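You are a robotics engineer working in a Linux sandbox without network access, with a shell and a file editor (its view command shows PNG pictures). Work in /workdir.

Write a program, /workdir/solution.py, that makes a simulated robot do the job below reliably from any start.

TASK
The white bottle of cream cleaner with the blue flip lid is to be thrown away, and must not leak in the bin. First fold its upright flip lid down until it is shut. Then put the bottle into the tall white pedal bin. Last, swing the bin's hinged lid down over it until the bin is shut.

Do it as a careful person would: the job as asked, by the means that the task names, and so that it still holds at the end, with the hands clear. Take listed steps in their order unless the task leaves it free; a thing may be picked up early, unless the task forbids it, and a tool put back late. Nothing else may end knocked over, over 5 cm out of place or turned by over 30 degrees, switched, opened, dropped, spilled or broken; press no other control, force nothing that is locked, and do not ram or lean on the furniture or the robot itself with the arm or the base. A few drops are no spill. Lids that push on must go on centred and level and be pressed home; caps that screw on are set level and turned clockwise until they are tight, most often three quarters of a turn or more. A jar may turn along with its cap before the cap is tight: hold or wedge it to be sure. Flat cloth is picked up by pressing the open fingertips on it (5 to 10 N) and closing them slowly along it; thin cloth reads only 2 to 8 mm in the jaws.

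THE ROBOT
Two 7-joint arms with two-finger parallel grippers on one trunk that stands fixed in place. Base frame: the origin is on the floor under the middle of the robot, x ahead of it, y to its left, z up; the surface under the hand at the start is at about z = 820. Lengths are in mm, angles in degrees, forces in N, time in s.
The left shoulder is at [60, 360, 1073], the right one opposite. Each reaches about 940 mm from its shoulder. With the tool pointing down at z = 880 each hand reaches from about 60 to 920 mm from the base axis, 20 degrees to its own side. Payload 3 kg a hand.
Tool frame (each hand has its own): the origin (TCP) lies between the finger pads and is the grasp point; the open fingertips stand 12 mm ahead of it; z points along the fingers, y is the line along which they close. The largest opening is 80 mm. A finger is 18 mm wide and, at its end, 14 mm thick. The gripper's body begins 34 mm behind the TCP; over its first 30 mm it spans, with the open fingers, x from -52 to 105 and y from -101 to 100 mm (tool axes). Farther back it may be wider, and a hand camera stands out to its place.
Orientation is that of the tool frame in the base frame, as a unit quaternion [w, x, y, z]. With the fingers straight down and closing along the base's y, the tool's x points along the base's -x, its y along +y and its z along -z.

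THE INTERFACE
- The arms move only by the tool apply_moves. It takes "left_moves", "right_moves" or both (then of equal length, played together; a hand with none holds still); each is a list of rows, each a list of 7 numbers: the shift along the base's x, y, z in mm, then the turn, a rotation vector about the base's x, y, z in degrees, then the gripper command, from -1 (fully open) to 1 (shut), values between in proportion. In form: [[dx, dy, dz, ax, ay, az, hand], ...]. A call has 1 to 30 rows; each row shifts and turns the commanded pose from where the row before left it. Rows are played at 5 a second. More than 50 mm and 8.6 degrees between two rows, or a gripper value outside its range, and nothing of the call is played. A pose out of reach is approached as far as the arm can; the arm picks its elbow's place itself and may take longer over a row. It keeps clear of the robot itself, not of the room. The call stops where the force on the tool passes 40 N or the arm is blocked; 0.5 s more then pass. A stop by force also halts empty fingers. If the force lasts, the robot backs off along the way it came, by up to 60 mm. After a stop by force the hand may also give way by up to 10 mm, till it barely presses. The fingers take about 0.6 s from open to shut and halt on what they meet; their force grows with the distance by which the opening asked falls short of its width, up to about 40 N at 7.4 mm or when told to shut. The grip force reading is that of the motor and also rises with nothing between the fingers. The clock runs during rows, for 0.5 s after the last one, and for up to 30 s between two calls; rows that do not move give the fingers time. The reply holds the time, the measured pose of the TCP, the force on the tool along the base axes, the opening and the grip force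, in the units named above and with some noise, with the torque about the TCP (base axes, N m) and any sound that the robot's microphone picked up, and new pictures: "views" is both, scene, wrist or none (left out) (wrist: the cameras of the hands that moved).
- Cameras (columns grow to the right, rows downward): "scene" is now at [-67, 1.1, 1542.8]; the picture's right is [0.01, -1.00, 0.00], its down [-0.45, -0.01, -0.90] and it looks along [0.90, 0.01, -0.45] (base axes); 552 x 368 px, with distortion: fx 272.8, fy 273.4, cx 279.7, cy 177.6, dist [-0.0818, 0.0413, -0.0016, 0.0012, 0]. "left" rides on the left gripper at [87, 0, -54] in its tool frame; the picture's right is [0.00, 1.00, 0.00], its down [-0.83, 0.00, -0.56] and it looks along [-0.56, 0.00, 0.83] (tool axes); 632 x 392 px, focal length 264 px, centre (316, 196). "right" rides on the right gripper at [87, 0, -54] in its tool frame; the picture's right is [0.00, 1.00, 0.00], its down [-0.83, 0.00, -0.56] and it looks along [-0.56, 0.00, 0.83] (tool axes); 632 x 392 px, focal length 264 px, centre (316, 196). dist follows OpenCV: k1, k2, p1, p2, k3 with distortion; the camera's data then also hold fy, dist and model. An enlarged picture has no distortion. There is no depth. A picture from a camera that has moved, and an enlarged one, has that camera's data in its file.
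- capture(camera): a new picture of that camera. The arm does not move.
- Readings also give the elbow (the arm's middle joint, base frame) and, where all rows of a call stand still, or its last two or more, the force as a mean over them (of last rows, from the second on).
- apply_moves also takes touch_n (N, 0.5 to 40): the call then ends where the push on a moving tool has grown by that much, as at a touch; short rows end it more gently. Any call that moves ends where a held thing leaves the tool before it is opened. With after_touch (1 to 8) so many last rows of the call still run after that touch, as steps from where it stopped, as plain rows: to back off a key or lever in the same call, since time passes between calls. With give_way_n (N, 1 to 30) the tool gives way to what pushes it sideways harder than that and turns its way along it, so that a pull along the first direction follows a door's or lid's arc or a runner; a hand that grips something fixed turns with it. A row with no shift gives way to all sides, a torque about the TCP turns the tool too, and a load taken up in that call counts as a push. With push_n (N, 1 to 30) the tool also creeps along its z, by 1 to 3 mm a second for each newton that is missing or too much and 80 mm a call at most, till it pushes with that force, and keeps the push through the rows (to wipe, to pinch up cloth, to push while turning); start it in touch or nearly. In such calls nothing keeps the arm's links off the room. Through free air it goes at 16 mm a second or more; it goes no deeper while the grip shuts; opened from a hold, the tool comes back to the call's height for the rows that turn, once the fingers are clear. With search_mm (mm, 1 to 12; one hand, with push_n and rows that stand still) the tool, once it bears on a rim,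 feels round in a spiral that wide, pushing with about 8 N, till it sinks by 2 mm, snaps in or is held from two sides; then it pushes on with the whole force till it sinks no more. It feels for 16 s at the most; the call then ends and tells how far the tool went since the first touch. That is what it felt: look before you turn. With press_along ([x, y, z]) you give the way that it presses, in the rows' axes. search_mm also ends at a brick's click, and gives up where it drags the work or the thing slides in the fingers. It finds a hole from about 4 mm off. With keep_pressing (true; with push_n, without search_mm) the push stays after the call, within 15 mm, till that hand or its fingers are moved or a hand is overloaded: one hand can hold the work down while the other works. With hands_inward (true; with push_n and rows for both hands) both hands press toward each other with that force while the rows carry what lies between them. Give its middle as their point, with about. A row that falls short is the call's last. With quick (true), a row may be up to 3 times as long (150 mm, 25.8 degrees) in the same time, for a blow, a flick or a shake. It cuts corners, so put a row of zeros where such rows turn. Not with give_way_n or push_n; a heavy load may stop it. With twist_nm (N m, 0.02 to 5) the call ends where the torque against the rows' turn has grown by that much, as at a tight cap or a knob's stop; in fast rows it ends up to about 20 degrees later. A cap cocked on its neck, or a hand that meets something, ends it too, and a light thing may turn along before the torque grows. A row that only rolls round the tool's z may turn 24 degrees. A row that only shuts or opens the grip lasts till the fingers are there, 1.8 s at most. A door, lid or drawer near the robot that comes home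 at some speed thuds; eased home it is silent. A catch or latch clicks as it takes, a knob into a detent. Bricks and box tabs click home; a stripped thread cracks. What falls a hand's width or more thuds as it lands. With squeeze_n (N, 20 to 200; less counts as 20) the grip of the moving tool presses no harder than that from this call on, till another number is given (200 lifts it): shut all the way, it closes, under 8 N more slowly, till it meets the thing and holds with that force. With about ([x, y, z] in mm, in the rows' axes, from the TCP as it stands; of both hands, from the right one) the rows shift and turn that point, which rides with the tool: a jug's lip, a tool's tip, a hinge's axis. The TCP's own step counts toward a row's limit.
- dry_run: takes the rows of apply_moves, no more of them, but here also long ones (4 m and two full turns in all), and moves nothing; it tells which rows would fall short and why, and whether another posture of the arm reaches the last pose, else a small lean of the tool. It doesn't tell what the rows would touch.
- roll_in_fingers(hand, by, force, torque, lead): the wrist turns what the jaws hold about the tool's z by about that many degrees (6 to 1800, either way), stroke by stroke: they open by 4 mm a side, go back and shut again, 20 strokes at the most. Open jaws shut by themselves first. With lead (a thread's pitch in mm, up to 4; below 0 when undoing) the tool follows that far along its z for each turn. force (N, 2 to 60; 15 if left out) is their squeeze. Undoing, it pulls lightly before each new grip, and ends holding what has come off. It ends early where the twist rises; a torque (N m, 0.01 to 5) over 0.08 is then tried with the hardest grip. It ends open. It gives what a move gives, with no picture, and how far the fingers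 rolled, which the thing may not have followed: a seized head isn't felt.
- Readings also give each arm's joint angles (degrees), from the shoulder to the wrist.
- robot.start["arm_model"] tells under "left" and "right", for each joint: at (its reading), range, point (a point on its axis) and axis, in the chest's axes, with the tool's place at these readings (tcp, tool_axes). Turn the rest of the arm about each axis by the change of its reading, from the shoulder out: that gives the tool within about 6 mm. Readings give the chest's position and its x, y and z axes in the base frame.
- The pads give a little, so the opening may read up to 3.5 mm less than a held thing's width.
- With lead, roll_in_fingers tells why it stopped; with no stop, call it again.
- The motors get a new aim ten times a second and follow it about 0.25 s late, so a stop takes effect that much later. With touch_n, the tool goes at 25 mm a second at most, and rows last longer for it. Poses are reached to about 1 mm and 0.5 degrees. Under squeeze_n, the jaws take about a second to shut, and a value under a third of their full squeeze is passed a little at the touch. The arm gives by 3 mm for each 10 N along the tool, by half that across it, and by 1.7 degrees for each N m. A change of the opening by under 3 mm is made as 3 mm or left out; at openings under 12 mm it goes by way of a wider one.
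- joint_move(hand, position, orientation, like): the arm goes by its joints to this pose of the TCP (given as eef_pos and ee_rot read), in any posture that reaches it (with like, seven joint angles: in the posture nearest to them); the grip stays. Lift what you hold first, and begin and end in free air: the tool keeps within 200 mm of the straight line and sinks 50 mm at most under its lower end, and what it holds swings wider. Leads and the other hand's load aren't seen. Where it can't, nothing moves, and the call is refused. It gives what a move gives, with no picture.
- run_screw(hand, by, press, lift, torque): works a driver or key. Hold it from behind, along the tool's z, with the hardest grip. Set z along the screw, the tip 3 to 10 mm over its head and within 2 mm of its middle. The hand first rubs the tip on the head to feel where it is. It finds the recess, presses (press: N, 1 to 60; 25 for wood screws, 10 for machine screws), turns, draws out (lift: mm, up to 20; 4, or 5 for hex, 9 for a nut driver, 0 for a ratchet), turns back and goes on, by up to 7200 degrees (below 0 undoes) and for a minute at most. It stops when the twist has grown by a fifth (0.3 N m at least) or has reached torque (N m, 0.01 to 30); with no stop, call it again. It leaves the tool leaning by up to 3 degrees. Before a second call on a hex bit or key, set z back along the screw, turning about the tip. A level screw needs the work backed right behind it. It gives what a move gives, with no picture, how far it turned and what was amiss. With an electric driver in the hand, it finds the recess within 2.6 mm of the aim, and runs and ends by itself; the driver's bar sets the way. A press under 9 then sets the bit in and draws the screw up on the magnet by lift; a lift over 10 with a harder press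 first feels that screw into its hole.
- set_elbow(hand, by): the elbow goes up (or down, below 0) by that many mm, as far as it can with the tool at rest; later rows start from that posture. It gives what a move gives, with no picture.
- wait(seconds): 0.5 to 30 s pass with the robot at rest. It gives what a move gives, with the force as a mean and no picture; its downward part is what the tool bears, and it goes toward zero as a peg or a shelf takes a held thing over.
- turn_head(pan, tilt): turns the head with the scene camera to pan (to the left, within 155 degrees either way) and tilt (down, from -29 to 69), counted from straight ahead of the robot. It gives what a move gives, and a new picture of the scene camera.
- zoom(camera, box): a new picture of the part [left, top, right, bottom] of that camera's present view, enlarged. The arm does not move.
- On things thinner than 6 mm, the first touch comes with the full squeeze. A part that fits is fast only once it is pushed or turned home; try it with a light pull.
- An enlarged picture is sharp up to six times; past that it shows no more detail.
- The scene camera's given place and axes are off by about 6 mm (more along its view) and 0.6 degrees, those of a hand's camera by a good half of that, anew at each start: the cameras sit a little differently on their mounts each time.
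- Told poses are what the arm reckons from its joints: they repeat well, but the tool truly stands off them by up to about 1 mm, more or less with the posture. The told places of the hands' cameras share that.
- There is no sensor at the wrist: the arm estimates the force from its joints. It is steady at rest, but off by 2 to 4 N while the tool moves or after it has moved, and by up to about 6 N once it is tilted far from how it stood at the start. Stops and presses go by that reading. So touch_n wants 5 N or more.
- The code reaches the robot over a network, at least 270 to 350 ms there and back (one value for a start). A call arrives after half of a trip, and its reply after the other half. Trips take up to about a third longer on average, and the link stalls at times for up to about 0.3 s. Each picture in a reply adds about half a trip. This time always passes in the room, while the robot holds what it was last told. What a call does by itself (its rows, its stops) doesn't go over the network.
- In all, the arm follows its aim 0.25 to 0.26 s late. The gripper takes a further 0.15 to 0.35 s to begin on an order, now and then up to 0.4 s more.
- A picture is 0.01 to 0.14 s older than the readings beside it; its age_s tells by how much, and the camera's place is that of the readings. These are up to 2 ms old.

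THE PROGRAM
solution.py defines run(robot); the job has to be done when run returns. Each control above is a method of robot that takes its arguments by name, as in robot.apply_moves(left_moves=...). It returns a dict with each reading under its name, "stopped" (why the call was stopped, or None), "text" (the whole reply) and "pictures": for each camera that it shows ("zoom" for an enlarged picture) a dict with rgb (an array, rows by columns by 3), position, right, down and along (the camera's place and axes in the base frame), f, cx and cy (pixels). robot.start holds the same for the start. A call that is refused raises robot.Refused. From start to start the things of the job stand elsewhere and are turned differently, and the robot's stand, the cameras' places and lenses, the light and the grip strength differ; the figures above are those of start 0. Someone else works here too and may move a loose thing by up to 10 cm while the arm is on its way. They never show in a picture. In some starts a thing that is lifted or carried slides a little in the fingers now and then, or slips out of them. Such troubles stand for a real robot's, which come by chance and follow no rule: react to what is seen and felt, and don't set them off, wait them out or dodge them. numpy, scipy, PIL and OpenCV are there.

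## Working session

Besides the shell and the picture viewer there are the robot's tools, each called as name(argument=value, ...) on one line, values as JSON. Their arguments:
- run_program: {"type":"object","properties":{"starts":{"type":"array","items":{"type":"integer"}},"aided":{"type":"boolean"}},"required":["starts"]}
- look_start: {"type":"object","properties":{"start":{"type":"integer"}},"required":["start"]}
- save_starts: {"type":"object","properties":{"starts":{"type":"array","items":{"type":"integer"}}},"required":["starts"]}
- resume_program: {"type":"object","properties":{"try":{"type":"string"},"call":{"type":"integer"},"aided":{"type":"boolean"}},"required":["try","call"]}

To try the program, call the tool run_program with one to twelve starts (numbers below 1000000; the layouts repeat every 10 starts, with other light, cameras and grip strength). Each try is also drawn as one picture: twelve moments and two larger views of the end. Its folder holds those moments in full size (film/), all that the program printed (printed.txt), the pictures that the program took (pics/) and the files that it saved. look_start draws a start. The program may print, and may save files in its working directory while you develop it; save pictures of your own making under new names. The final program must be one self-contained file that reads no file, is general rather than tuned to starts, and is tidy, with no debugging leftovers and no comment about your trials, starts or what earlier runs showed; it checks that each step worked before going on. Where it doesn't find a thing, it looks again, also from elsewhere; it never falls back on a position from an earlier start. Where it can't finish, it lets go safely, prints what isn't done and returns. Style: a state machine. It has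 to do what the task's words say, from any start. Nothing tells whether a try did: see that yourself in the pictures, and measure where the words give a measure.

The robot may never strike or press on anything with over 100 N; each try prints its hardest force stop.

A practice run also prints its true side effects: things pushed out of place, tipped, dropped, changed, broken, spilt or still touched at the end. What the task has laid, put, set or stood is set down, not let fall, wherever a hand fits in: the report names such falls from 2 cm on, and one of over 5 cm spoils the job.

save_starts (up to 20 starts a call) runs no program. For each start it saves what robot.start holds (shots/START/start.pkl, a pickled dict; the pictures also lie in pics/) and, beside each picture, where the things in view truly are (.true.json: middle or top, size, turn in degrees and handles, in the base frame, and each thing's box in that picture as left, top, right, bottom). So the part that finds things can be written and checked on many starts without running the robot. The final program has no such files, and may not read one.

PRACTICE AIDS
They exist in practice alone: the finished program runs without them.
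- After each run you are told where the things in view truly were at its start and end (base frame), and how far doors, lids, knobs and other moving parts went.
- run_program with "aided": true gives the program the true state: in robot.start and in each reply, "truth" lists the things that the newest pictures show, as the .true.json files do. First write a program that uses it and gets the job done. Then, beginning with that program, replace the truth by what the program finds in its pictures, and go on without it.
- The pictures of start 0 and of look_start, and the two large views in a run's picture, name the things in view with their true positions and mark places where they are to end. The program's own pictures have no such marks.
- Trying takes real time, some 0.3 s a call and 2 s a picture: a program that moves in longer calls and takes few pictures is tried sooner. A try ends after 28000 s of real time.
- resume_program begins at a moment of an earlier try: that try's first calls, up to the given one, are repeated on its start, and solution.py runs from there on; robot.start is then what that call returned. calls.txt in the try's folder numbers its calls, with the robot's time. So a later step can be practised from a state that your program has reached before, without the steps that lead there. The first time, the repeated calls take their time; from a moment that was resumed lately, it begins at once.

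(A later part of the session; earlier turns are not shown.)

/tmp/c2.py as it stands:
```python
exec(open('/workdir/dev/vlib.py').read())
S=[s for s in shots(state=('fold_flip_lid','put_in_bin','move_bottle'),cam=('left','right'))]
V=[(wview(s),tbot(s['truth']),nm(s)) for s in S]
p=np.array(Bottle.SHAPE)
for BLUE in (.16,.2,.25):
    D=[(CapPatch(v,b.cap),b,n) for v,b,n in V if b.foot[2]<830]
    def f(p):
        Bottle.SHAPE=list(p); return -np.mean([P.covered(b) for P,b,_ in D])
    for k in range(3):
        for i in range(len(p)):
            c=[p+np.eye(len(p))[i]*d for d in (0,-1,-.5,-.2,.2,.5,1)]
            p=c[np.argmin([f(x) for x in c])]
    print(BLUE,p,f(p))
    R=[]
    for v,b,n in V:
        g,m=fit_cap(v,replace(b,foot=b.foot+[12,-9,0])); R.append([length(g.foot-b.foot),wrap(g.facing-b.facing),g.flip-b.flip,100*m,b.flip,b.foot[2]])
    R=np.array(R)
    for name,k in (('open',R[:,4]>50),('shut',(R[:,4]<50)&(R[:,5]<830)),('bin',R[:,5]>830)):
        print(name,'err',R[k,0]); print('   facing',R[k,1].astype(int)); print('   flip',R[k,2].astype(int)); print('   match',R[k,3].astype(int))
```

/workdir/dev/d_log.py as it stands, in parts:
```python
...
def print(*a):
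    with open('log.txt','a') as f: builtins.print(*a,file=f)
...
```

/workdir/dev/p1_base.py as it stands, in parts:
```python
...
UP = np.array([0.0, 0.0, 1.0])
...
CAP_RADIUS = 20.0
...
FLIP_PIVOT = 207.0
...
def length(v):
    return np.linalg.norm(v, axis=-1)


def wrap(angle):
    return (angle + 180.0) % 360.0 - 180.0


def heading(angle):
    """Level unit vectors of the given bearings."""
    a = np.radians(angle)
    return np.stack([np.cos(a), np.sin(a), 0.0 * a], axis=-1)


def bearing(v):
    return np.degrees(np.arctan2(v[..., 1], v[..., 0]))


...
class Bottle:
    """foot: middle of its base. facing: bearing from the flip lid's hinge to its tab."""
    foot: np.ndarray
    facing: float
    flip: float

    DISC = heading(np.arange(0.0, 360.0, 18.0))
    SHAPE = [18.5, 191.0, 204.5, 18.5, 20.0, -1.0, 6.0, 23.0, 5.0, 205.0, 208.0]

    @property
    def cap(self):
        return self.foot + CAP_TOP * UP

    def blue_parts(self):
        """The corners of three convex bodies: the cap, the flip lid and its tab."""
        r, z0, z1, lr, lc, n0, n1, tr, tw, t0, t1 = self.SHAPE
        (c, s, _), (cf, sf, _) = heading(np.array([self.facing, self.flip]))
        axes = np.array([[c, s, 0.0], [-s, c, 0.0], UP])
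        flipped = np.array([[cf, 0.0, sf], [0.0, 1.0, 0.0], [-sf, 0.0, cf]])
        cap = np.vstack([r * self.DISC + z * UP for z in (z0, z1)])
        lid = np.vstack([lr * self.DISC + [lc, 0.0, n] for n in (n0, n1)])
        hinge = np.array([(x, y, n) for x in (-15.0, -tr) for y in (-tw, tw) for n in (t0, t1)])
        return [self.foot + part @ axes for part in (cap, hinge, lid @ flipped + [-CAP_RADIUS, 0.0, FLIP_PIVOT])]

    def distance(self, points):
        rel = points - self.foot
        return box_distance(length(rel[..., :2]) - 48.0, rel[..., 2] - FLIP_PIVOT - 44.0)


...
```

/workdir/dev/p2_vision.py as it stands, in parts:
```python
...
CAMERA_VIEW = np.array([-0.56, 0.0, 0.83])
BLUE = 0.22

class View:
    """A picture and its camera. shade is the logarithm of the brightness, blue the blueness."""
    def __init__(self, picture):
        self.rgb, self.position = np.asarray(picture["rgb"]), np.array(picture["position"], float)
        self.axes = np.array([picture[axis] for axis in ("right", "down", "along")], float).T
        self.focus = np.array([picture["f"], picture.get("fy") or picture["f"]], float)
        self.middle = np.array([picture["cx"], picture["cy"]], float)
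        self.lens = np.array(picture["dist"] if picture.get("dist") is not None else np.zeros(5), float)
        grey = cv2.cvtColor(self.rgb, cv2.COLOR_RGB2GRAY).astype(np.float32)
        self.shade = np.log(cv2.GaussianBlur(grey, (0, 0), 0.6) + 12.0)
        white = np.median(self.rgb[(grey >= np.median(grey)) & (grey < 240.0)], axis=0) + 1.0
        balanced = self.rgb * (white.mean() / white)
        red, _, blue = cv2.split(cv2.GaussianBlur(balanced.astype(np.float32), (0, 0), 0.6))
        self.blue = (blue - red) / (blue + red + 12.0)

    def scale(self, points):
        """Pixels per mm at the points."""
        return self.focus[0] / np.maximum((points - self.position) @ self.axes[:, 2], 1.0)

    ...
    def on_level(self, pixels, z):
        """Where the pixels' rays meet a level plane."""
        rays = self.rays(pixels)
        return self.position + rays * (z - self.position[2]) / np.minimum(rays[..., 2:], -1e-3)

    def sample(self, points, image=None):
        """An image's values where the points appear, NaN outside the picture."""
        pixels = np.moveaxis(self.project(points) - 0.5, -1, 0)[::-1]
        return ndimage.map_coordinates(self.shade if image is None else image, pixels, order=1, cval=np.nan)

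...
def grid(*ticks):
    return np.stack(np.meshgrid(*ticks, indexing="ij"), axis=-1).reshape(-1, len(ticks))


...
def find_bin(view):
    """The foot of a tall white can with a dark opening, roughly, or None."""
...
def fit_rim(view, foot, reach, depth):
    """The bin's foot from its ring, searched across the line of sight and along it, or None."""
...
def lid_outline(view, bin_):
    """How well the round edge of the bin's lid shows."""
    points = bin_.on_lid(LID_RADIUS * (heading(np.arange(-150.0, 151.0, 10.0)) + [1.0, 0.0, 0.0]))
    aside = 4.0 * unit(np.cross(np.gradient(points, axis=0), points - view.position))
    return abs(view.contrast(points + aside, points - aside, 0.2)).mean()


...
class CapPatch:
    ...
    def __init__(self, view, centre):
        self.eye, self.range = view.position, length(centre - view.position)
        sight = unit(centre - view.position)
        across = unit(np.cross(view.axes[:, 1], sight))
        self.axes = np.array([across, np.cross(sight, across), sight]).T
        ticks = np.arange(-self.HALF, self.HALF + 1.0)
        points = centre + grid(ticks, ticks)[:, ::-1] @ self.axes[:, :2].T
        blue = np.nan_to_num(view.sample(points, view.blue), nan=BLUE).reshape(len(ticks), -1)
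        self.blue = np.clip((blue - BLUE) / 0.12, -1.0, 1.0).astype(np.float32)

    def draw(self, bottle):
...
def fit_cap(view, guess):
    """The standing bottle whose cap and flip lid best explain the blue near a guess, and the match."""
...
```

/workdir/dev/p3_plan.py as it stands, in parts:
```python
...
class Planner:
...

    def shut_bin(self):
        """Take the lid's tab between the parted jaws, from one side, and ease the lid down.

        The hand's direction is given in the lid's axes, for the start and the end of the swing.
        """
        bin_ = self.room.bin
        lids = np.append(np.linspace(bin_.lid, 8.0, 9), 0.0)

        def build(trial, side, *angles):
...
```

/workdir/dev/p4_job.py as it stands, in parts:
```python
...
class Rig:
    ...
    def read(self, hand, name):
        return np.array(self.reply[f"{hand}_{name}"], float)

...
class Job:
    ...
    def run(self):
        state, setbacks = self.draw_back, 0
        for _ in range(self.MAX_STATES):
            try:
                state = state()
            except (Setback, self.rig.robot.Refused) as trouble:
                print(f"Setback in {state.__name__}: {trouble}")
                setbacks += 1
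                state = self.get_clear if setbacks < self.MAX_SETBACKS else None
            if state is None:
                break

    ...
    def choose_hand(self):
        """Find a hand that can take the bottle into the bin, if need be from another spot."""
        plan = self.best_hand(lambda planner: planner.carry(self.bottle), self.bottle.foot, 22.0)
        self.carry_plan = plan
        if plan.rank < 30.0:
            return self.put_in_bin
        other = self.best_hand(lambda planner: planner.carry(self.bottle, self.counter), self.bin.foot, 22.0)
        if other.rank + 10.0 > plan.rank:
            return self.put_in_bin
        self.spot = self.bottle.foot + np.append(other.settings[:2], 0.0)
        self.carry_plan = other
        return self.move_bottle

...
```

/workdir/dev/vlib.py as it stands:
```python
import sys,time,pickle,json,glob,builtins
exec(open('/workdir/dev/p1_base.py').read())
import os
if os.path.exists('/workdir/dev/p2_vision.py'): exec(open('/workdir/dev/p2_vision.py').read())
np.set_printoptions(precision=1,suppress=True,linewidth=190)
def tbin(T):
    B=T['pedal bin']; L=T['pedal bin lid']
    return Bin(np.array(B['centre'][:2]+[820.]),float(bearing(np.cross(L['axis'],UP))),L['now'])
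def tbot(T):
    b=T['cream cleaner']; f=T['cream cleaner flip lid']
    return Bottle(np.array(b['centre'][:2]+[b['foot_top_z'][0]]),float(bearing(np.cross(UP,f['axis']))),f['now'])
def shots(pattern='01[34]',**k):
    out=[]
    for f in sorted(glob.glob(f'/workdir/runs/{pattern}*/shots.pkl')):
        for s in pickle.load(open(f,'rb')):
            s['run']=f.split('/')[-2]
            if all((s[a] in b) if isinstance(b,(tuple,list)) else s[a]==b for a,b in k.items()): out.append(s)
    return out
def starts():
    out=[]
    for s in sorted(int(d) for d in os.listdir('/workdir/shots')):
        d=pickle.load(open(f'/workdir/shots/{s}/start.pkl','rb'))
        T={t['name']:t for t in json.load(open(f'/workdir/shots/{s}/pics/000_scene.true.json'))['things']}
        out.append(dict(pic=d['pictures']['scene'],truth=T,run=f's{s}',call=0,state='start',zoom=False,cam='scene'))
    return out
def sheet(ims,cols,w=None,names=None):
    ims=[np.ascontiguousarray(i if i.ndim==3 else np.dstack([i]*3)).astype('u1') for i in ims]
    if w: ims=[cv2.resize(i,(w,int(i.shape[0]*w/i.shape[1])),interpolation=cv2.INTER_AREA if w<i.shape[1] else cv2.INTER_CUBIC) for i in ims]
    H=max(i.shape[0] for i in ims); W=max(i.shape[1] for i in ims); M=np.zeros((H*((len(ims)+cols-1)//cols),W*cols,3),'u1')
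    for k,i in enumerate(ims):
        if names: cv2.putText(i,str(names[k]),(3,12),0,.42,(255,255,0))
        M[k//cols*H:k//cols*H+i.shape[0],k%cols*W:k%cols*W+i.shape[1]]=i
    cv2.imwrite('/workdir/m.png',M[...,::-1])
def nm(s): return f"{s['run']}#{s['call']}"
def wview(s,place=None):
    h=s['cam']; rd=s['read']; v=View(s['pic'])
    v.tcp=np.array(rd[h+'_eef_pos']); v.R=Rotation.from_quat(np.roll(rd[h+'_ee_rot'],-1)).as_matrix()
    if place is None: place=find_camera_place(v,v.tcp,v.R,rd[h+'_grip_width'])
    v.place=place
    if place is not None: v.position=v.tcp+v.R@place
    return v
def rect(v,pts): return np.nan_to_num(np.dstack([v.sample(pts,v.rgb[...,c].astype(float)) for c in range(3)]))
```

```bash
cd /workdir/dev; python3 - <<'E'
s=open('p2_vision.py').read()
s=s.replace('''        self.blue = (blue - red) / (blue + red + 12.0)
''','''        excess, window = blue - red, np.ones((5, 5))
        hue = (excess / (blue + red + 12.0) - BLUE) / 0.12
        unblurred = (excess / (abs(cv2.dilate(excess, window)) + 1.0) - HALF) / 0.25
        self.blue = np.clip(np.minimum(hue, cv2.morphologyEx(unblurred, cv2.MORPH_CLOSE, window)), -1.0, 1.0)
''').replace('BLUE = 0.22','BLUE = 0.16\nHALF = 0.45')
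s=s.replace('''        blue = np.nan_to_num(view.sample(points, view.blue), nan=BLUE).reshape(len(ticks), -1)
        self.blue = np.clip((blue - BLUE) / 0.12, -1.0, 1.0).astype(np.float32)
''','''        self.blue = np.nan_to_num(view.sample(points, view.blue)).reshape(len(ticks), -1)
''')
open('p2_vision.py','w').write(s)
s=open('p1_base.py').read()
s=s.replace('23.0, 5.0, 205.0, 208.0]','42.5, 5.0, 1.0, 3.0]')
s=s.replace('''        hinge = np.array([(x, y, n) for x in (-15.0, -tr) for y in (-tw, tw) for n in (t0, t1)])
        return [self.foot + part @ axes for part in (cap, hinge, lid @ flipped + [-CAP_RADIUS, 0.0, FLIP_PIVOT])]''','''        tab = np.array([(x, y, n) for x in (30.0, tr) for y in (-tw, tw) for n in (t0, t1)])
        hinged = [part @ flipped + [-CAP_RADIUS, 0.0, FLIP_PIVOT] for part in (lid, tab)]
        return [self.foot + part @ axes for part in [cap] + hinged]''')
open('p1_base.py','w').write(s)
s=open('/tmp/c2.py').read()
s=s.replace("V=[(wview(s),tbot(s['truth']),nm(s)) for s in S]\n","").replace("for BLUE in (.16,.2,.25):\n","for BLUE,HALF in ((.16,.45),(.12,.45),(.16,.35)):\n    V=[(wview(s),tbot(s['truth']),nm(s)) for s in S]\n")
open('/tmp/c2.py','w').write(s)
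E
python3 /tmp/c2.py
```

```text
0.16 [ 18.7 190.8 204.3  18.6  20.   -1.    6.6  42.2   5.7   1.    2.1] -1424.973381890191
open err [0.3 1.3 1.7 1.  0.4 0.1 0.5 0.9 1.2 0.6]
   facing [ 0 -1  2 -1  0  0  0 -1  0  0]
   flip [ 0  1  0  1  1 -1 -1  0  1 -1]
   match [98 97 96 97 97 97 94 98 97 87]
shut err [0.1 0.5 0.7 0.5 0.5 1.1 0.2 1.1 1.3 1.1 1.4 1.1 0.4 0.8 1.  2.9 0.2 1.2 0.4 0.2 1.1 1.2 0.7 0.5 0.2 1.4]
   facing [   0  -25  135  163    0  153    2 -128   43   -8    0   -1    1    0  105  161    0  178   13  166    0    0   -1  154  165  170]
   flip [0 0 0 0 0 0 0 0 1 0 0 0 0 0 0 0 0 0 2 0 0 0 0 0 0 0]
   match [98 98 97 97 97 97 98 97 97 98 98 97 98 98 97 97 98 95 99 98 98 98 97 98 97 95]
bin err [1.  1.2 1.7 2.5 0.4 1.2 1.3 3.7 5.6 2.1 2.7 2.1 1.6 2.4 1.6 2. ]
   facing [  11    2    3    2 -175   54    1    1  -29    3    0    0    0    0 -118    1]
   flip [ 9  0  3  0  2 17  0  0 62  0  0  3  4  0 15  0]
   match [96 95 96 97 96 95 96 93 92 97 95 94 98 95 95 94]
0.12 [ 18.9 190.8 204.1  18.8  20.   -1.2   6.8  42.4   5.9   0.8   2.1] -1458.2748413085938
open err [0.2 1.1 1.5 0.9 0.4 0.1 0.7 0.9 1.1 0.1]
   facing [ 0 -1  2 -1  0  0  0 -1  0  0]
   flip [ 0  1  0  0  1 -1 -1  1  1  0]
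   match [98 98 95 98 97 98 95 98 97 91]
shut err [0.2 0.5 0.7 0.4 0.6 1.3 0.1 1.2 1.3 1.3 1.1 0.8 0.6 0.8 1.  2.9 0.3 1.2 0.5 0.2 1.1 1.2 0.8 0.5 0.3 1.4]
   facing [   0  -23    1    3    0  145    2  -14 -116    9   -1    0    1    0  -72  164    0  176   31 -168    0    0    0  156 -168   -5]
   flip [0 0 0 0 0 0 0 0 0 0 0 0 0 0 0 0 0 0 2 0 0 0 0 0 0 0]
   match [98 98 98 98 98 96 98 97 98 98 98 98 97 98 97 97 97 96 98 99 98 98 97 98 97 95]
bin err [0.8 0.9 1.8 2.5 0.4 1.3 1.3 3.6 1.3 1.9 2.3 1.9 1.6 2.4 1.8 1.9]
   facing [  1   2   2   1   4 -15   0   0   2   3   0   2 -43  -1   0   0]
   flip [10  0  3  0  4 12  0  0  0  0  0  3  3  0  6  0]
   match [96 95 97 97 97 95 97 93 93 97 96 95 98 96 95 96]
0.16 [ 18.7 190.8 204.5  18.6  20.   -1.    6.8  42.2   5.9   0.8   2.1] -1432.8112182617188
open err [0.3 1.1 1.7 1.  0.4 0.1 0.4 0.8 1.1 0.4]
   facing [ 0 -1  1 -1  0  0  0 -1  0  0]
   flip [ 0  1  0  0  1 -1  0  0  1 -1]
   match [98 97 95 96 97 97 94 97 96 86]
shut err [0.3 0.6 0.7 0.4 0.5 1.2 0.2 1.2 1.3 1.2 1.4 1.  0.4 0.9 1.  2.9 0.2 1.3 0.4 0.2 1.  1.2 0.7 0.5 0.2 1.5]
   facing [   0  -22    1  162    0  166    2 -128    9  -10    0   33    0    0  144  162    0  141 -174   38    0    1    1  150  173 -169]
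   flip [0 0 0 0 0 0 0 0 2 0 0 0 0 0 0 0 0 0 0 0 0 0 0 0 0 0]
   match [98 98 98 98 97 97 97 97 98 98 98 97 98 98 96 97 98 95 98 97 98 98 97 98 97 95]
bin err [0.9 4.4 2.2 2.6 0.3 0.8 1.3 3.8 5.9 2.  2.9 3.7 1.9 2.7 1.6 1.5]
   facing [  12 -130  119    3  -51   61    1    2  -30    3    0   69  -22    0 -106    0]
   flip [12 59 14  6  6 22  0  0 63  1  0 35  9  4 19 13]
   match [97 94 95 97 96 95 95 96 92 96 96 94 96 95 96 95]
```

```bash
cd /workdir/dev; python3 - <<'E'
s=open('p2_vision.py').read()
s=s.replace('BLUE = 0.16\nHALF = 0.45\n','').replace('- BLUE) / 0.12','- 0.12) / 0.12').replace('- HALF) / 0.25','- 0.45) / 0.25')
s+='''

def blue_spots(view, level):
    """Where blue spots of about a cap's size would lie at a height."""
    strong = (view.blue > 0.8).astype(np.uint8)
    _, labels, stats, middles = cv2.connectedComponentsWithStats(cv2.dilate(strong, np.ones((3, 3))))
    places = view.on_level(middles[1:] + 0.5, level)
    areas = np.bincount(labels[strong > 0], minlength=len(stats))[1:] / view.scale(places) ** 2
    near = (places[:, 0] > 150.0) & (places[:, 0] < 1150.0) & (abs(places[:, 1]) < 750.0)
    return places[near & (areas > 150.0) & (areas < 9000.0)]
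'''
open('p2_vision.py','w').write(s)
s=open('p1_base.py').read()
i=s.index('    SHAPE = ['); j=s.index('\n',i)
s=s[:i]+s[j+1:]
i=s.index('        r, z0, z1, lr'); j=s.index('        hinged = [')
s=s[:i]+'''        (c, s, _), (cf, sf, _) = heading(np.array([self.facing, self.flip]))
        axes = np.array([[c, s, 0.0], [-s, c, 0.0], UP])
        flipped = np.array([[cf, 0.0, sf], [0.0, 1.0, 0.0], [-sf, 0.0, cf]])
        cap = np.vstack([self.DISC + z * UP for z in (190.8, 204.1)])
        lid = np.vstack([self.DISC + [CAP_RADIUS, 0.0, n] for n in (-1.2, 6.8)])
        tab = np.array([(x, y, n) for x in (30.0, 42.4) for y in (-5.9, 5.9) for n in (0.8, 2.1)])
'''+s[j:]
s=s.replace('DISC = heading(np.arange(0.0, 360.0, 18.0))','DISC = 18.85 * heading(np.arange(0.0, 360.0, 18.0))')
open('p1_base.py','w').write(s)
E
cat > /tmp/c3.py <<'E'
exec(open('/workdir/dev/vlib.py').read())
off={}
for s in starts()+shots(state='find_bin',call=(3,5)):
    v=View(s['pic']); B=tbin(s['truth']); b=tbot(s['truth'])
    if not s['zoom']: g,q=fit_rim(v,B.foot,40,70); off[s['run']]=B.foot-g
    v.position=v.position+off[s['run']]
    out=[]
    for p in blue_spots(v,1025):
        f,m=fit_cap(v,Bottle(p-205*UP,0,0))
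        front=heading(bearing(v.position-f.foot))
        body=np.array([f.foot+front*20+z*UP+np.cross(UP,front)*a for z in (178,168,158) for a in (-8,0,8)])
        out.append((m,f,np.nanmean(v.sample(body))-np.percentile(v.shade,75),np.nanmean(v.sample(body,v.blue))))
    out.sort(key=lambda o:-o[0])
    print(nm(s),' | '.join(f"{'*' if length(f.foot-b.foot)<25 else ''}{m:.2f} {(f.foot-b.foot)[:2].astype(int)} {wrap(f.facing-b.facing):.0f} {f.flip:.0f} w{w:.1f} b{bl:.1f}" for m,f,w,bl in out[:4]))
E
python3 /tmp/c3.py
```

```text
s0#0 *0.93 [8 0] -2 103 w0.2 b-0.8 | 0.61 [ 49 721] 109 60 w-0.1 b-0.7
s1#0 *0.87 [1 0] 9 89 w-0.2 b-0.9 | 0.73 [-191   44] 176 110 w-0.0 b-0.8 | 0.62 [  0 642] 162 59 w0.0 b-0.8
s2#0 *0.91 [2 1] -7 101 w0.2 b-1.0 | 0.70 [ 20 684] -71 53 w-0.2 b-1.0
s3#0 *0.88 [3 1] -6 101 w0.1 b-1.0 | 0.70 [-43 626] -44 54 w-0.2 b-1.0
s4#0 *0.82 [-4  7] -10 103 w0.1 b-1.0 | 0.65 [-89 772] -56 59 w-0.2 b-0.9
s5#0 *0.96 [-1  6] -3 101 w0.1 b-0.9 | 0.65 [ 87 614] -25 56 w-0.2 b-1.0
s6#0 *0.90 [1 4] 9 150 w0.1 b-0.8 | 0.79 [-192   50] 177 114 w0.1 b-0.7 | 0.61 [-17 635] -143 60 w-0.0 b-0.7
s7#0 *0.94 [12 -2] -9 101 w0.2 b-0.9 | 0.67 [ 35 651] -52 53 w-0.8 b-1.0
s8#0 *0.91 [ 7 -4] 0 104 w-0.2 b-1.0 | 0.68 [ 65 445] 53 51 w-0.5 b-1.0
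s9#0 *0.96 [3 0] -0 100 w-0.1 b-0.9 | 0.70 [ 27 587] 88 47 w-0.7 b-1.0
s10#0 *0.89 [11 -1] 10 101 w0.2 b-0.9 | 0.64 [ 51 726] 107 57 w-0.0 b-0.9
s11#0 *0.89 [ 5 -1] -10 150 w-0.1 b-0.9 | 0.76 [-194   36] 177 112 w0.0 b-0.7 | 0.60 [-17 622] 163 61 w0.0 b-0.7
s12#0 *0.90 [-3  5] -6 102 w0.1 b-1.0 | 0.69 [ 22 689] -71 53 w-0.4 b-1.0
s13#0 *0.88 [4 1] -6 101 w0.1 b-1.0 | 0.69 [-40 628] -42 54 w-0.2 b-1.0
s14#0 *0.86 [0 1] -10 100 w0.2 b-0.9 | 0.65 [-88 762] -64 58 w-0.0 b-0.9
s15#0 *0.92 [0 4] -1 100 w0.1 b-0.8 | 0.61 [ 83 612] -27 58 w-0.2 b-0.7
s16#0 *0.91 [4 1] 9 150 w-0.0 b-0.9 | 0.78 [-189   50] 172 114 w0.0 b-0.8 | 0.62 [-19 647] -142 58 w-0.0 b-0.8
s17#0 *0.89 [13 -7] -8 100 w0.2 b-0.9 | 0.67 [ 35 659] -53 56 w-0.8 b-1.0
s18#0 *0.91 [2 0] 1 101 w-0.1 b-1.0 | 0.67 [ 67 447] 51 54 w-0.4 b-1.0
s19#0 *0.96 [2 1] 1 103 w-0.2 b-1.0 | 0.67 [ 33 593] 22 56 w-0.8 b-1.0
013_start0#3 *0.94 [8 0] -2 103 w0.2 b-0.8 | *0.94 [8 0] -3 103 w0.2 b-0.8 | 0.61 [ 49 721] 106 59 w-0.1 b-0.6
013_start0#5 *0.94 [9 0] 0 102 w0.0 b-1.0 | *0.94 [9 0] 1 102 w0.0 b-1.0
013_start3#3 *0.88 [3 0] -4 100 w0.1 b-1.0 | 0.69 [-42 627] -42 55 w-0.1 b-1.0
013_start3#5 *0.96 [1 1] -0 100 w0.0 b-1.0
014_start1#3 *0.87 [0 0] 7 91 w-0.1 b-0.9 | 0.74 [-192   44] 174 109 w0.0 b-0.8 | 0.62 [  0 642] 163 59 w0.1 b-0.8
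014_start1#5 *0.97 [0 1] 1 98 w-0.2 b-1.0 | *0.96 [0 1] 1 97 w-0.2 b-1.0 | 0.70 [-189   43] 173 112 w-0.1 b-0.9
014_start2#3 *0.92 [1 2] -6 101 w0.2 b-1.0 | 0.68 [ 21 684] -71 52 w-0.1 b-1.0
014_start2#5 *0.98 [1 2] -1 101 w0.1 b-1.0 | 0.00 [-236   54] -13 126 wnan bnan
014_start4#3 *0.84 [-4  8] -11 102 w0.2 b-1.0 | 0.64 [-88 771] -55 59 w-0.2 b-0.9
014_start4#5 *0.95 [-5  9] -3 102 w0.1 b-1.0
014_start5#3 *0.96 [-1  6] -1 101 w0.1 b-0.9 | 0.65 [ 87 614] -23 58 w-0.1 b-0.9
014_start5#5 *0.97 [-2  6] -1 101 w-0.1 b-1.0
014_start6#3 *0.90 [1 4] 9 150 w0.1 b-0.8 | 0.80 [-192   50] 177 114 w0.1 b-0.7 | 0.61 [-17 635] -142 59 w0.0 b-0.7
014_start6#5 *0.96 [0 4] 9 142 w-0.1 b-1.0 | 0.73 [-190   50] 180 116 w-0.1 b-0.9
014_start7#3 *0.93 [11 -2] -9 100 w0.2 b-0.9 | 0.63 [ 34 649] -55 55 w-0.0 b-0.8
014_start7#5 *0.98 [11 -2] 0 100 w0.0 b-1.0
014_start8#3 *0.93 [ 6 -3] -0 103 w-0.1 b-1.0 | 0.66 [ 65 443] 51 56 w-0.1 b-0.9
014_start8#5 *0.98 [ 5 -1] 0 101 w-0.2 b-1.0
014_start9#3 *0.95 [3 0] -1 101 w-0.2 b-0.9 | 0.65 [ 28 583] 18 54 w0.0 b-0.9
014_start9#5 *0.98 [2 0] -1 100 w-0.3 b-1.0/tmp/c3.py:12: RuntimeWarning: Mean of empty slice
  out.append((m,f,np.nanmean(v.sample(body))-np.percentile(v.shade,75),np.nanmean(v.sample(body,v.blue))))
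```

```bash
cd /workdir/dev; grep -h "plan move_over\|plan carry" ../runs/01[34]_start[014]/log.txt | cut -c1-150; cat > /tmp/k1.py <<'E'
exec(open('/workdir/dev/vlib.py').read())
ims=[];names=[]
for s in shots(state='find_bin',call=3)+[x for x in starts() if x['run'] in('s10','s11','s14','s16','s17')]:
    if s['run'][-1] in '2389': continue
    v=View(s['pic']); B=tbin(s['truth']); b=tbot(s['truth'])
    g,q=fit_rim(v,B.foot,40,70); v.position=v.position+B.foot-g
    pts=grid(B.foot[0]+np.arange(300,-300,-4.),B.foot[1]+np.arange(150,-800,-4.),[820]).reshape(150,-1,3)
    im=rect(v,pts)
    sm=cv2.GaussianBlur(v.shade,(0,0),.7)
    gr=np.hypot(cv2.Sobel(sm,-1,1,0),cv2.Sobel(sm,-1,0,1))/8
    G=np.nan_to_num(v.sample(pts,gr))
    e=np.dstack([G>.025,G>.04,G>.06])*255
    ims.append(np.hstack([im,e])); names.append(nm(s))
sheet(ims,2,900,names)
E
python3 /tmp/k1.py
```

```text
    plan carry right cost 54.0 fault 6.6 t 3.1 start:150 reach:49 lift:75 over:20 lower:-3 leave:5 [0, 0, 66, 16, 158, -108, -33, 70, 232, 178, 41, 64
    plan carry left cost 62.3 fault 70.1 t 3.7 start:117 reach:49 lift:69 over:19 lower:10 leave:10 [0, 0, -46, 16, 20, -138, 50, 101, 162, 153, 37, 6
    plan carry left cost 10.8 fault 0.0 t 3.2 start:121 reach:48 lift:73 over:24 lower:12 leave:12 [-5, 169, 39, 4, 128, -12, 7, 34, 190, 186, 49, -29
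    plan move_over right cost 2.8 fault 0.0 t 0.4 start:153 reach:48 lift:62 lower:48 leave:74 [37, 0, -57] q [1, 1, 6, 110, 0, 69, -30]
    plan move_over right cost 1.7 fault 0.0 t 0.8 start:153 reach:48 lift:62 lower:48 leave:74 [37, 0, -57] q [1, 1, 6, 110, 0, 69, -30]
    plan carry left cost 8.1 fault 0.0 t 4.7 start:81 reach:48 lift:74 over:24 lower:12 leave:12 [0, 0, -3, 2, 132, -30, 7, 32, 203, 171, 40, -12, 2, 
    plan carry left cost 5.2 fault 0.0 t 1.9 start:81 reach:48 lift:72 over:24 lower:12 leave:12 [0, 0, -3, 2, 121, -30, 7, 32, 203, 170, 40, -12, 2, 
    plan carry right cost 115.2 fault 8.0 t 2.9 start:8 reach:4 lift:-0 over:9 lower:2 leave:9 [0, 0, 36, 16, 20, -72, -65, 109, 205, 208, 14, 40, 8, 
    plan carry left cost 135.7 fault 131.9 t 3.1 start:-24 reach:-29 lift:-27 over:-23 lower:2 leave:6 [0, 0, -8, 16, 20, -142, 31, 67, 212, 212, 43, 
    plan carry left cost 59.8 fault 20.3 t 3.3 start:20 reach:22 lift:5 over:14 lower:5 leave:8 [-71, -9, 7, 13, 83, -160, 16, 68, 173, 209, 37, -23, 
    plan carry right cost 29.4 fault 0.0 t 3.4 start:104 reach:48 lift:77 over:25 lower:6 leave:9 [-4, -155, 61, 12, 232, -125, 79, 57, 188, 217, 42, 
    plan move_over right cost 9.5 fault 0.0 t 0.6 start:31 reach:17 lift:17 lower:17 leave:74 [35, 23, 12] q [60, 8, -47, 112, 21, 42, -34]
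    plan move_over right cost 7.4 fault 0.0 t 1.0 start:31 reach:17 lift:17 lower:19 leave:74 [35, 23, -4] q [61, 8, -48, 112, 22, 42, -34]
    plan carry right cost 18.3 fault 0.0 t 5.8 start:94 reach:48 lift:73 over:24 lower:7 leave:9 [0, 0, 31, 12, 250, -118, 81, 37, 194, 214, 37, 39, 1
    plan carry right cost 17.4 fault 0.0 t 2.4 start:95 reach:48 lift:74 over:23 lower:7 leave:9 [0, 0, 31, 12, 250, -118, 81, 38, 199, 214, 37, 39, 9
    plan carry right cost 99.9 fault 366.9 t 3.4 start:146 reach:49 lift:76 over:4 lower:-28 leave:-29 [0, 0, 122, 16, 163, -71, -9, 31, 225, 205, 11,
    plan carry left cost 111.7 fault 569.5 t 3.7 start:-24 reach:49 lift:64 over:13 lower:3 leave:6 [0, 0, -38, 16, 30, -128, 36, 59, 164, 191, 27, -2
    plan carry left cost 13.0 fault 0.0 t 3.3 start:118 reach:48 lift:73 over:25 lower:11 leave:10 [-104, 175, -83, 3, 125, -47, 44, 51, 217, 177, 33,
    plan move_over right cost 2.9 fault 0.0 t 0.5 start:153 reach:48 lift:62 lower:48 leave:74 [31, 0, -35] q [-1, 21, 9, 83, -3, 76, -23]
    plan move_over right cost 1.9 fault 0.0 t 0.9 start:153 reach:48 lift:62 lower:48 leave:74 [31, 0, -35] q [-1, 21, 9, 83, -3, 76, -23]
    plan carry left cost 9.7 fault 0.0 t 5.4 start:137 reach:48 lift:72 over:25 lower:11 leave:11 [0, 0, 3, 6, 120, -39, 27, 64, 234, 176, 35, -37, 1,
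    plan carry left cost 7.2 fault 0.0 t 2.1 start:141 reach:48 lift:72 over:25 lower:11 leave:11 [0, 0, 3, 6, 120, -39, 27, 65, 234, 193, 35, -37, 1,
```

View /workdir/m.png

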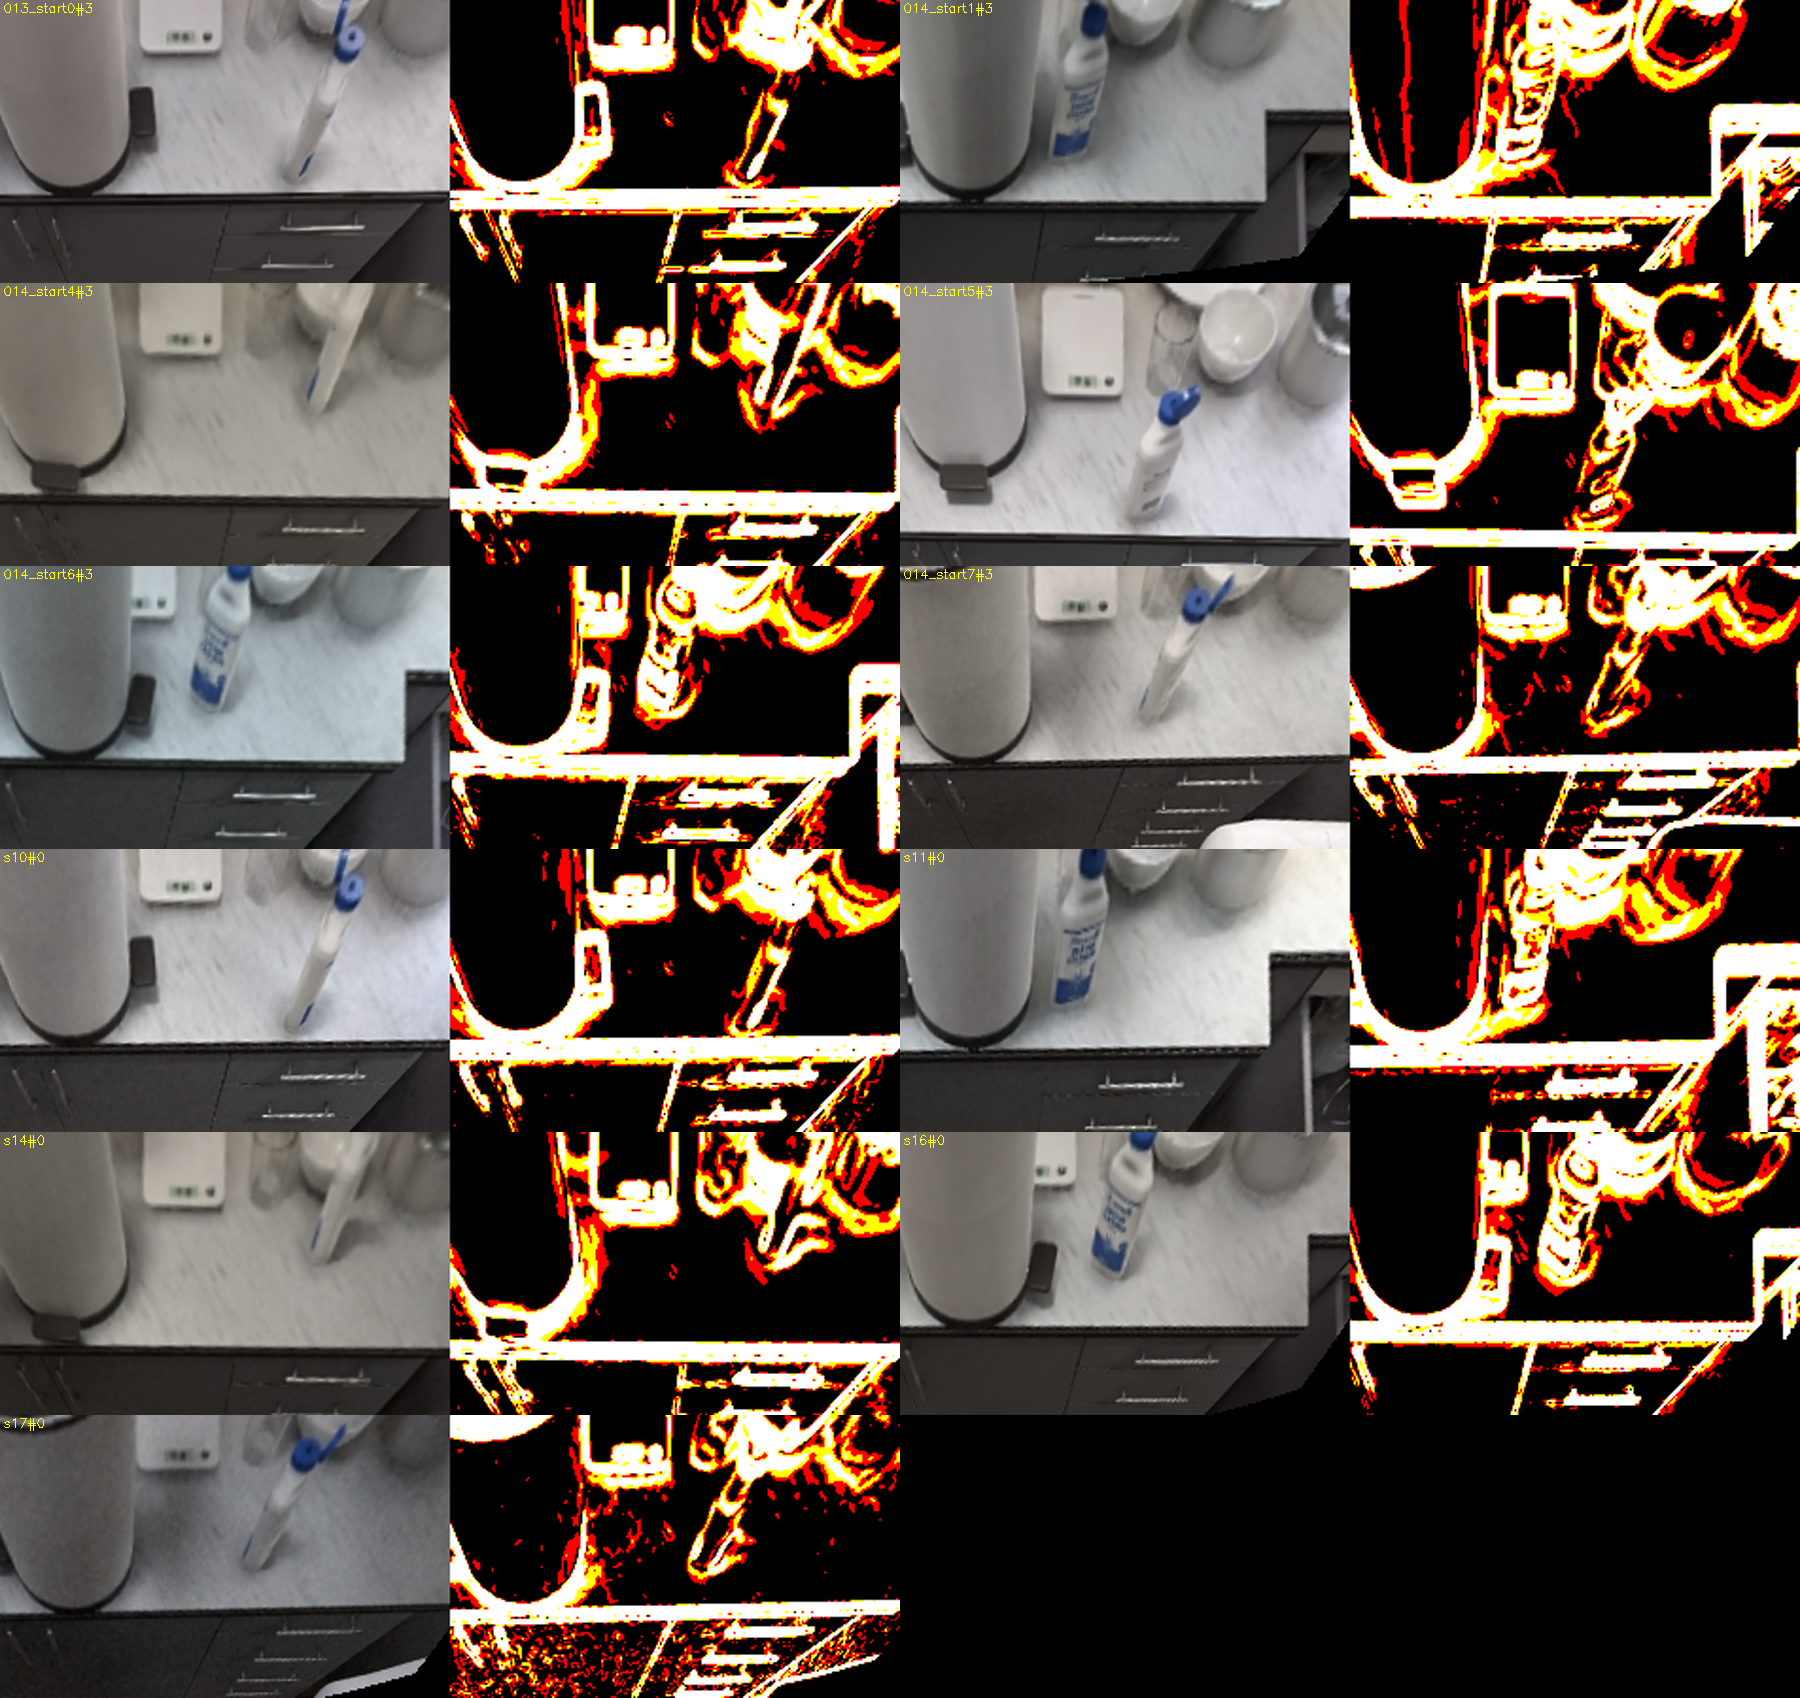

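```bash
cd /workdir/dev; cat > /tmp/k2.py <<'E'
exec(open('/workdir/dev/vlib.py').read())
ims=[];names=[];off={}
for s in shots(state='find_bin',call=3):
    v=View(s['pic']); B=tbin(s['truth']); g,q=fit_rim(v,B.foot,40,70); off[s['run']]=B.foot-g
for s in shots(state=('put_in_bin','shut_bin','get_clear'),cam='scene'):
    v=View(s['pic']); B=tbin(s['truth']); v.position+=off[s['run']]
    f=find_bin(v); g,q=fit_rim(v,B.foot,20,20)
    print(nm(s),s['state'],B.lid,None if f is None else f-B.foot,g-B.foot,round(q,2),[round(lid_outline(v,replace(B,lid=l)),2) for l in (0,10,30,50,70,80,88,94)])
    ims.append(v.rgb[:,60:460]); names.append(nm(s))
sheet(ims,5,340,names)
E
python3 /tmp/k2.py
```

```text
013_start0#32 put_in_bin 94.0 None [-23.9  -4.6  14.1] 0.03 [np.float32(0.46), np.float32(0.24), np.float32(0.19), np.float32(0.15), np.float32(0.07), np.float32(0.18), np.float32(0.09), np.float32(0.49)]
013_start0#48 shut_bin -0.0 None [-24.3  -6.5   2.4] 0.04 [np.float32(0.61), np.float32(0.54), np.float32(0.28), np.float32(0.27), np.float32(0.24), np.float32(0.26), np.float32(0.17), np.float32(0.22)]
013_start3#24 put_in_bin 94.0 [0.8 1.7 0. ] [-0.   0.1  0. ] 0.22 [np.float32(0.73), np.float32(0.35), np.float32(0.42), np.float32(0.16), np.float32(0.24), np.float32(0.37), np.float32(0.63), np.float32(0.92)]
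013_start3#42 shut_bin -0.0 None [-19.2  -7.2  23.3] 0.07 [np.float32(0.62), np.float32(0.37), np.float32(0.53), np.float32(0.17), np.float32(0.21), np.float32(0.18), np.float32(0.17), np.float32(0.19)]
014_start1#33 put_in_bin 94.0 [0.  4.6 0. ] [-0.6 -0.1  0.2] 0.1 [np.float32(0.73), np.float32(0.27), np.float32(0.23), np.float32(0.32), np.float32(0.35), np.float32(0.22), np.float32(0.31), np.float32(0.8)]
014_start1#53 shut_bin -0.0 None [-31.    0.6   5.5] 0.02 [np.float32(0.57), np.float32(0.43), np.float32(0.21), np.float32(0.28), np.float32(0.28), np.float32(0.14), np.float32(0.1), np.float32(0.11)]
014_start2#23 put_in_bin 94.0 [0.4 2.9 0. ] [0. 0. 0.] 0.3 [np.float32(0.76), np.float32(0.39), np.float32(0.31), np.float32(0.18), np.float32(0.29), np.float32(0.39), np.float32(0.66), np.float32(0.88)]
014_start2#40 get_clear -0.0 [ 230.4 -134.5    0. ] [-11.5  -2.1  18.2] 0.06 [np.float32(0.43), np.float32(0.47), np.float32(0.43), np.float32(0.21), np.float32(0.26), np.float32(0.27), np.float32(0.24), np.float32(0.24)]
014_start4#33 put_in_bin 94.0 None [-34.8 -19.3   8.7] 0.01 [np.float32(0.32), np.float32(0.2), np.float32(0.29), np.float32(0.09), np.float32(0.13), np.float32(0.22), np.float32(0.44), np.float32(0.69)]
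014_start4#37 get_clear 94.0 None [-38.1  -7.   19. ] 0.03 [np.float32(0.44), np.float32(0.29), np.float32(0.24), np.float32(0.16), np.float32(0.13), np.float32(0.19), np.float32(0.41), np.float32(0.65)]
014_start5#24 put_in_bin 94.0 None [-66.4 -36.8   9.9] 0.0 [np.float32(0.24), np.float32(0.31), np.float32(0.06), np.float32(0.11), np.float32(0.17), np.float32(0.26), np.float32(0.49), np.float32(0.65)]
014_start5#42 shut_bin -0.0 None [-40.8 -12.9  11.8] 0.03 [np.float32(0.72), np.float32(0.46), np.float32(0.36), np.float32(0.17), np.float32(0.21), np.float32(0.21), np.float32(0.2), np.float32(0.14)]
014_start6#22 put_in_bin 94.0 [ 2.7 -2.4  0. ] [ 0.5 -0.  -0.4] 0.11 [np.float32(0.72), np.float32(0.29), np.float32(0.24), np.float32(0.27), np.float32(0.2), np.float32(0.23), np.float32(0.36), np.float32(0.71)]
014_start6#26 get_clear 94.0 [ 2.8 -0.2  0. ] [ 0.5 -0.  -0.4] 0.11 [np.float32(0.72), np.float32(0.28), np.float32(0.24), np.float32(0.27), np.float32(0.18), np.float32(0.22), np.float32(0.36), np.float32(0.71)]
014_start7#22 put_in_bin 94.0 [ 3.  -0.4  0. ] [ 0.  -0.1 -0. ] 0.21 [np.float32(0.76), np.float32(0.47), np.float32(0.44), np.float32(0.21), np.float32(0.19), np.float32(0.32), np.float32(0.4), np.float32(0.66)]
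014_start7#38 get_clear 51.9 None [ 1.2  0.1 -1. ] 0.13 [np.float32(0.74), np.float32(0.65), np.float32(0.48), np.float32(0.56), np.float32(0.34), np.float32(0.2), np.float32(0.25), np.float32(0.2)]
014_start8#23 put_in_bin 94.0 [1. 0. 0.] [ 0.4  0.  -0.4] 0.16 [np.float32(0.68), np.float32(0.4), np.float32(0.33), np.float32(0.19), np.float32(0.27), np.float32(0.44), np.float32(0.84), np.float32(0.89)]
014_start8#40 shut_bin -0.0 None [-18.3  -4.1  -3.3] 0.03 [np.float32(0.69), np.float32(0.43), np.float32(0.33), np.float32(0.26), np.float32(0.23), np.float32(0.15), np.float32(0.06), np.float32(0.09)]
014_start9#22 put_in_bin 94.0 [0. 0. 0.] [-0.1  0.1 -0.1] 0.11 [np.float32(0.72), np.float32(0.34), np.float32(0.3), np.float32(0.19), np.float32(0.26), np.float32(0.38), np.float32(0.78), np.float32(0.9)]
014_start9#42 shut_bin -0.0 None [-24.3  -4.9   2.2] 0.02 [np.float32(0.71), np.float32(0.44), np.float32(0.32), np.float32(0.23), np.float32(0.21), np.float32(0.15), np.float32(0.11), np.float32(0.11)]
```

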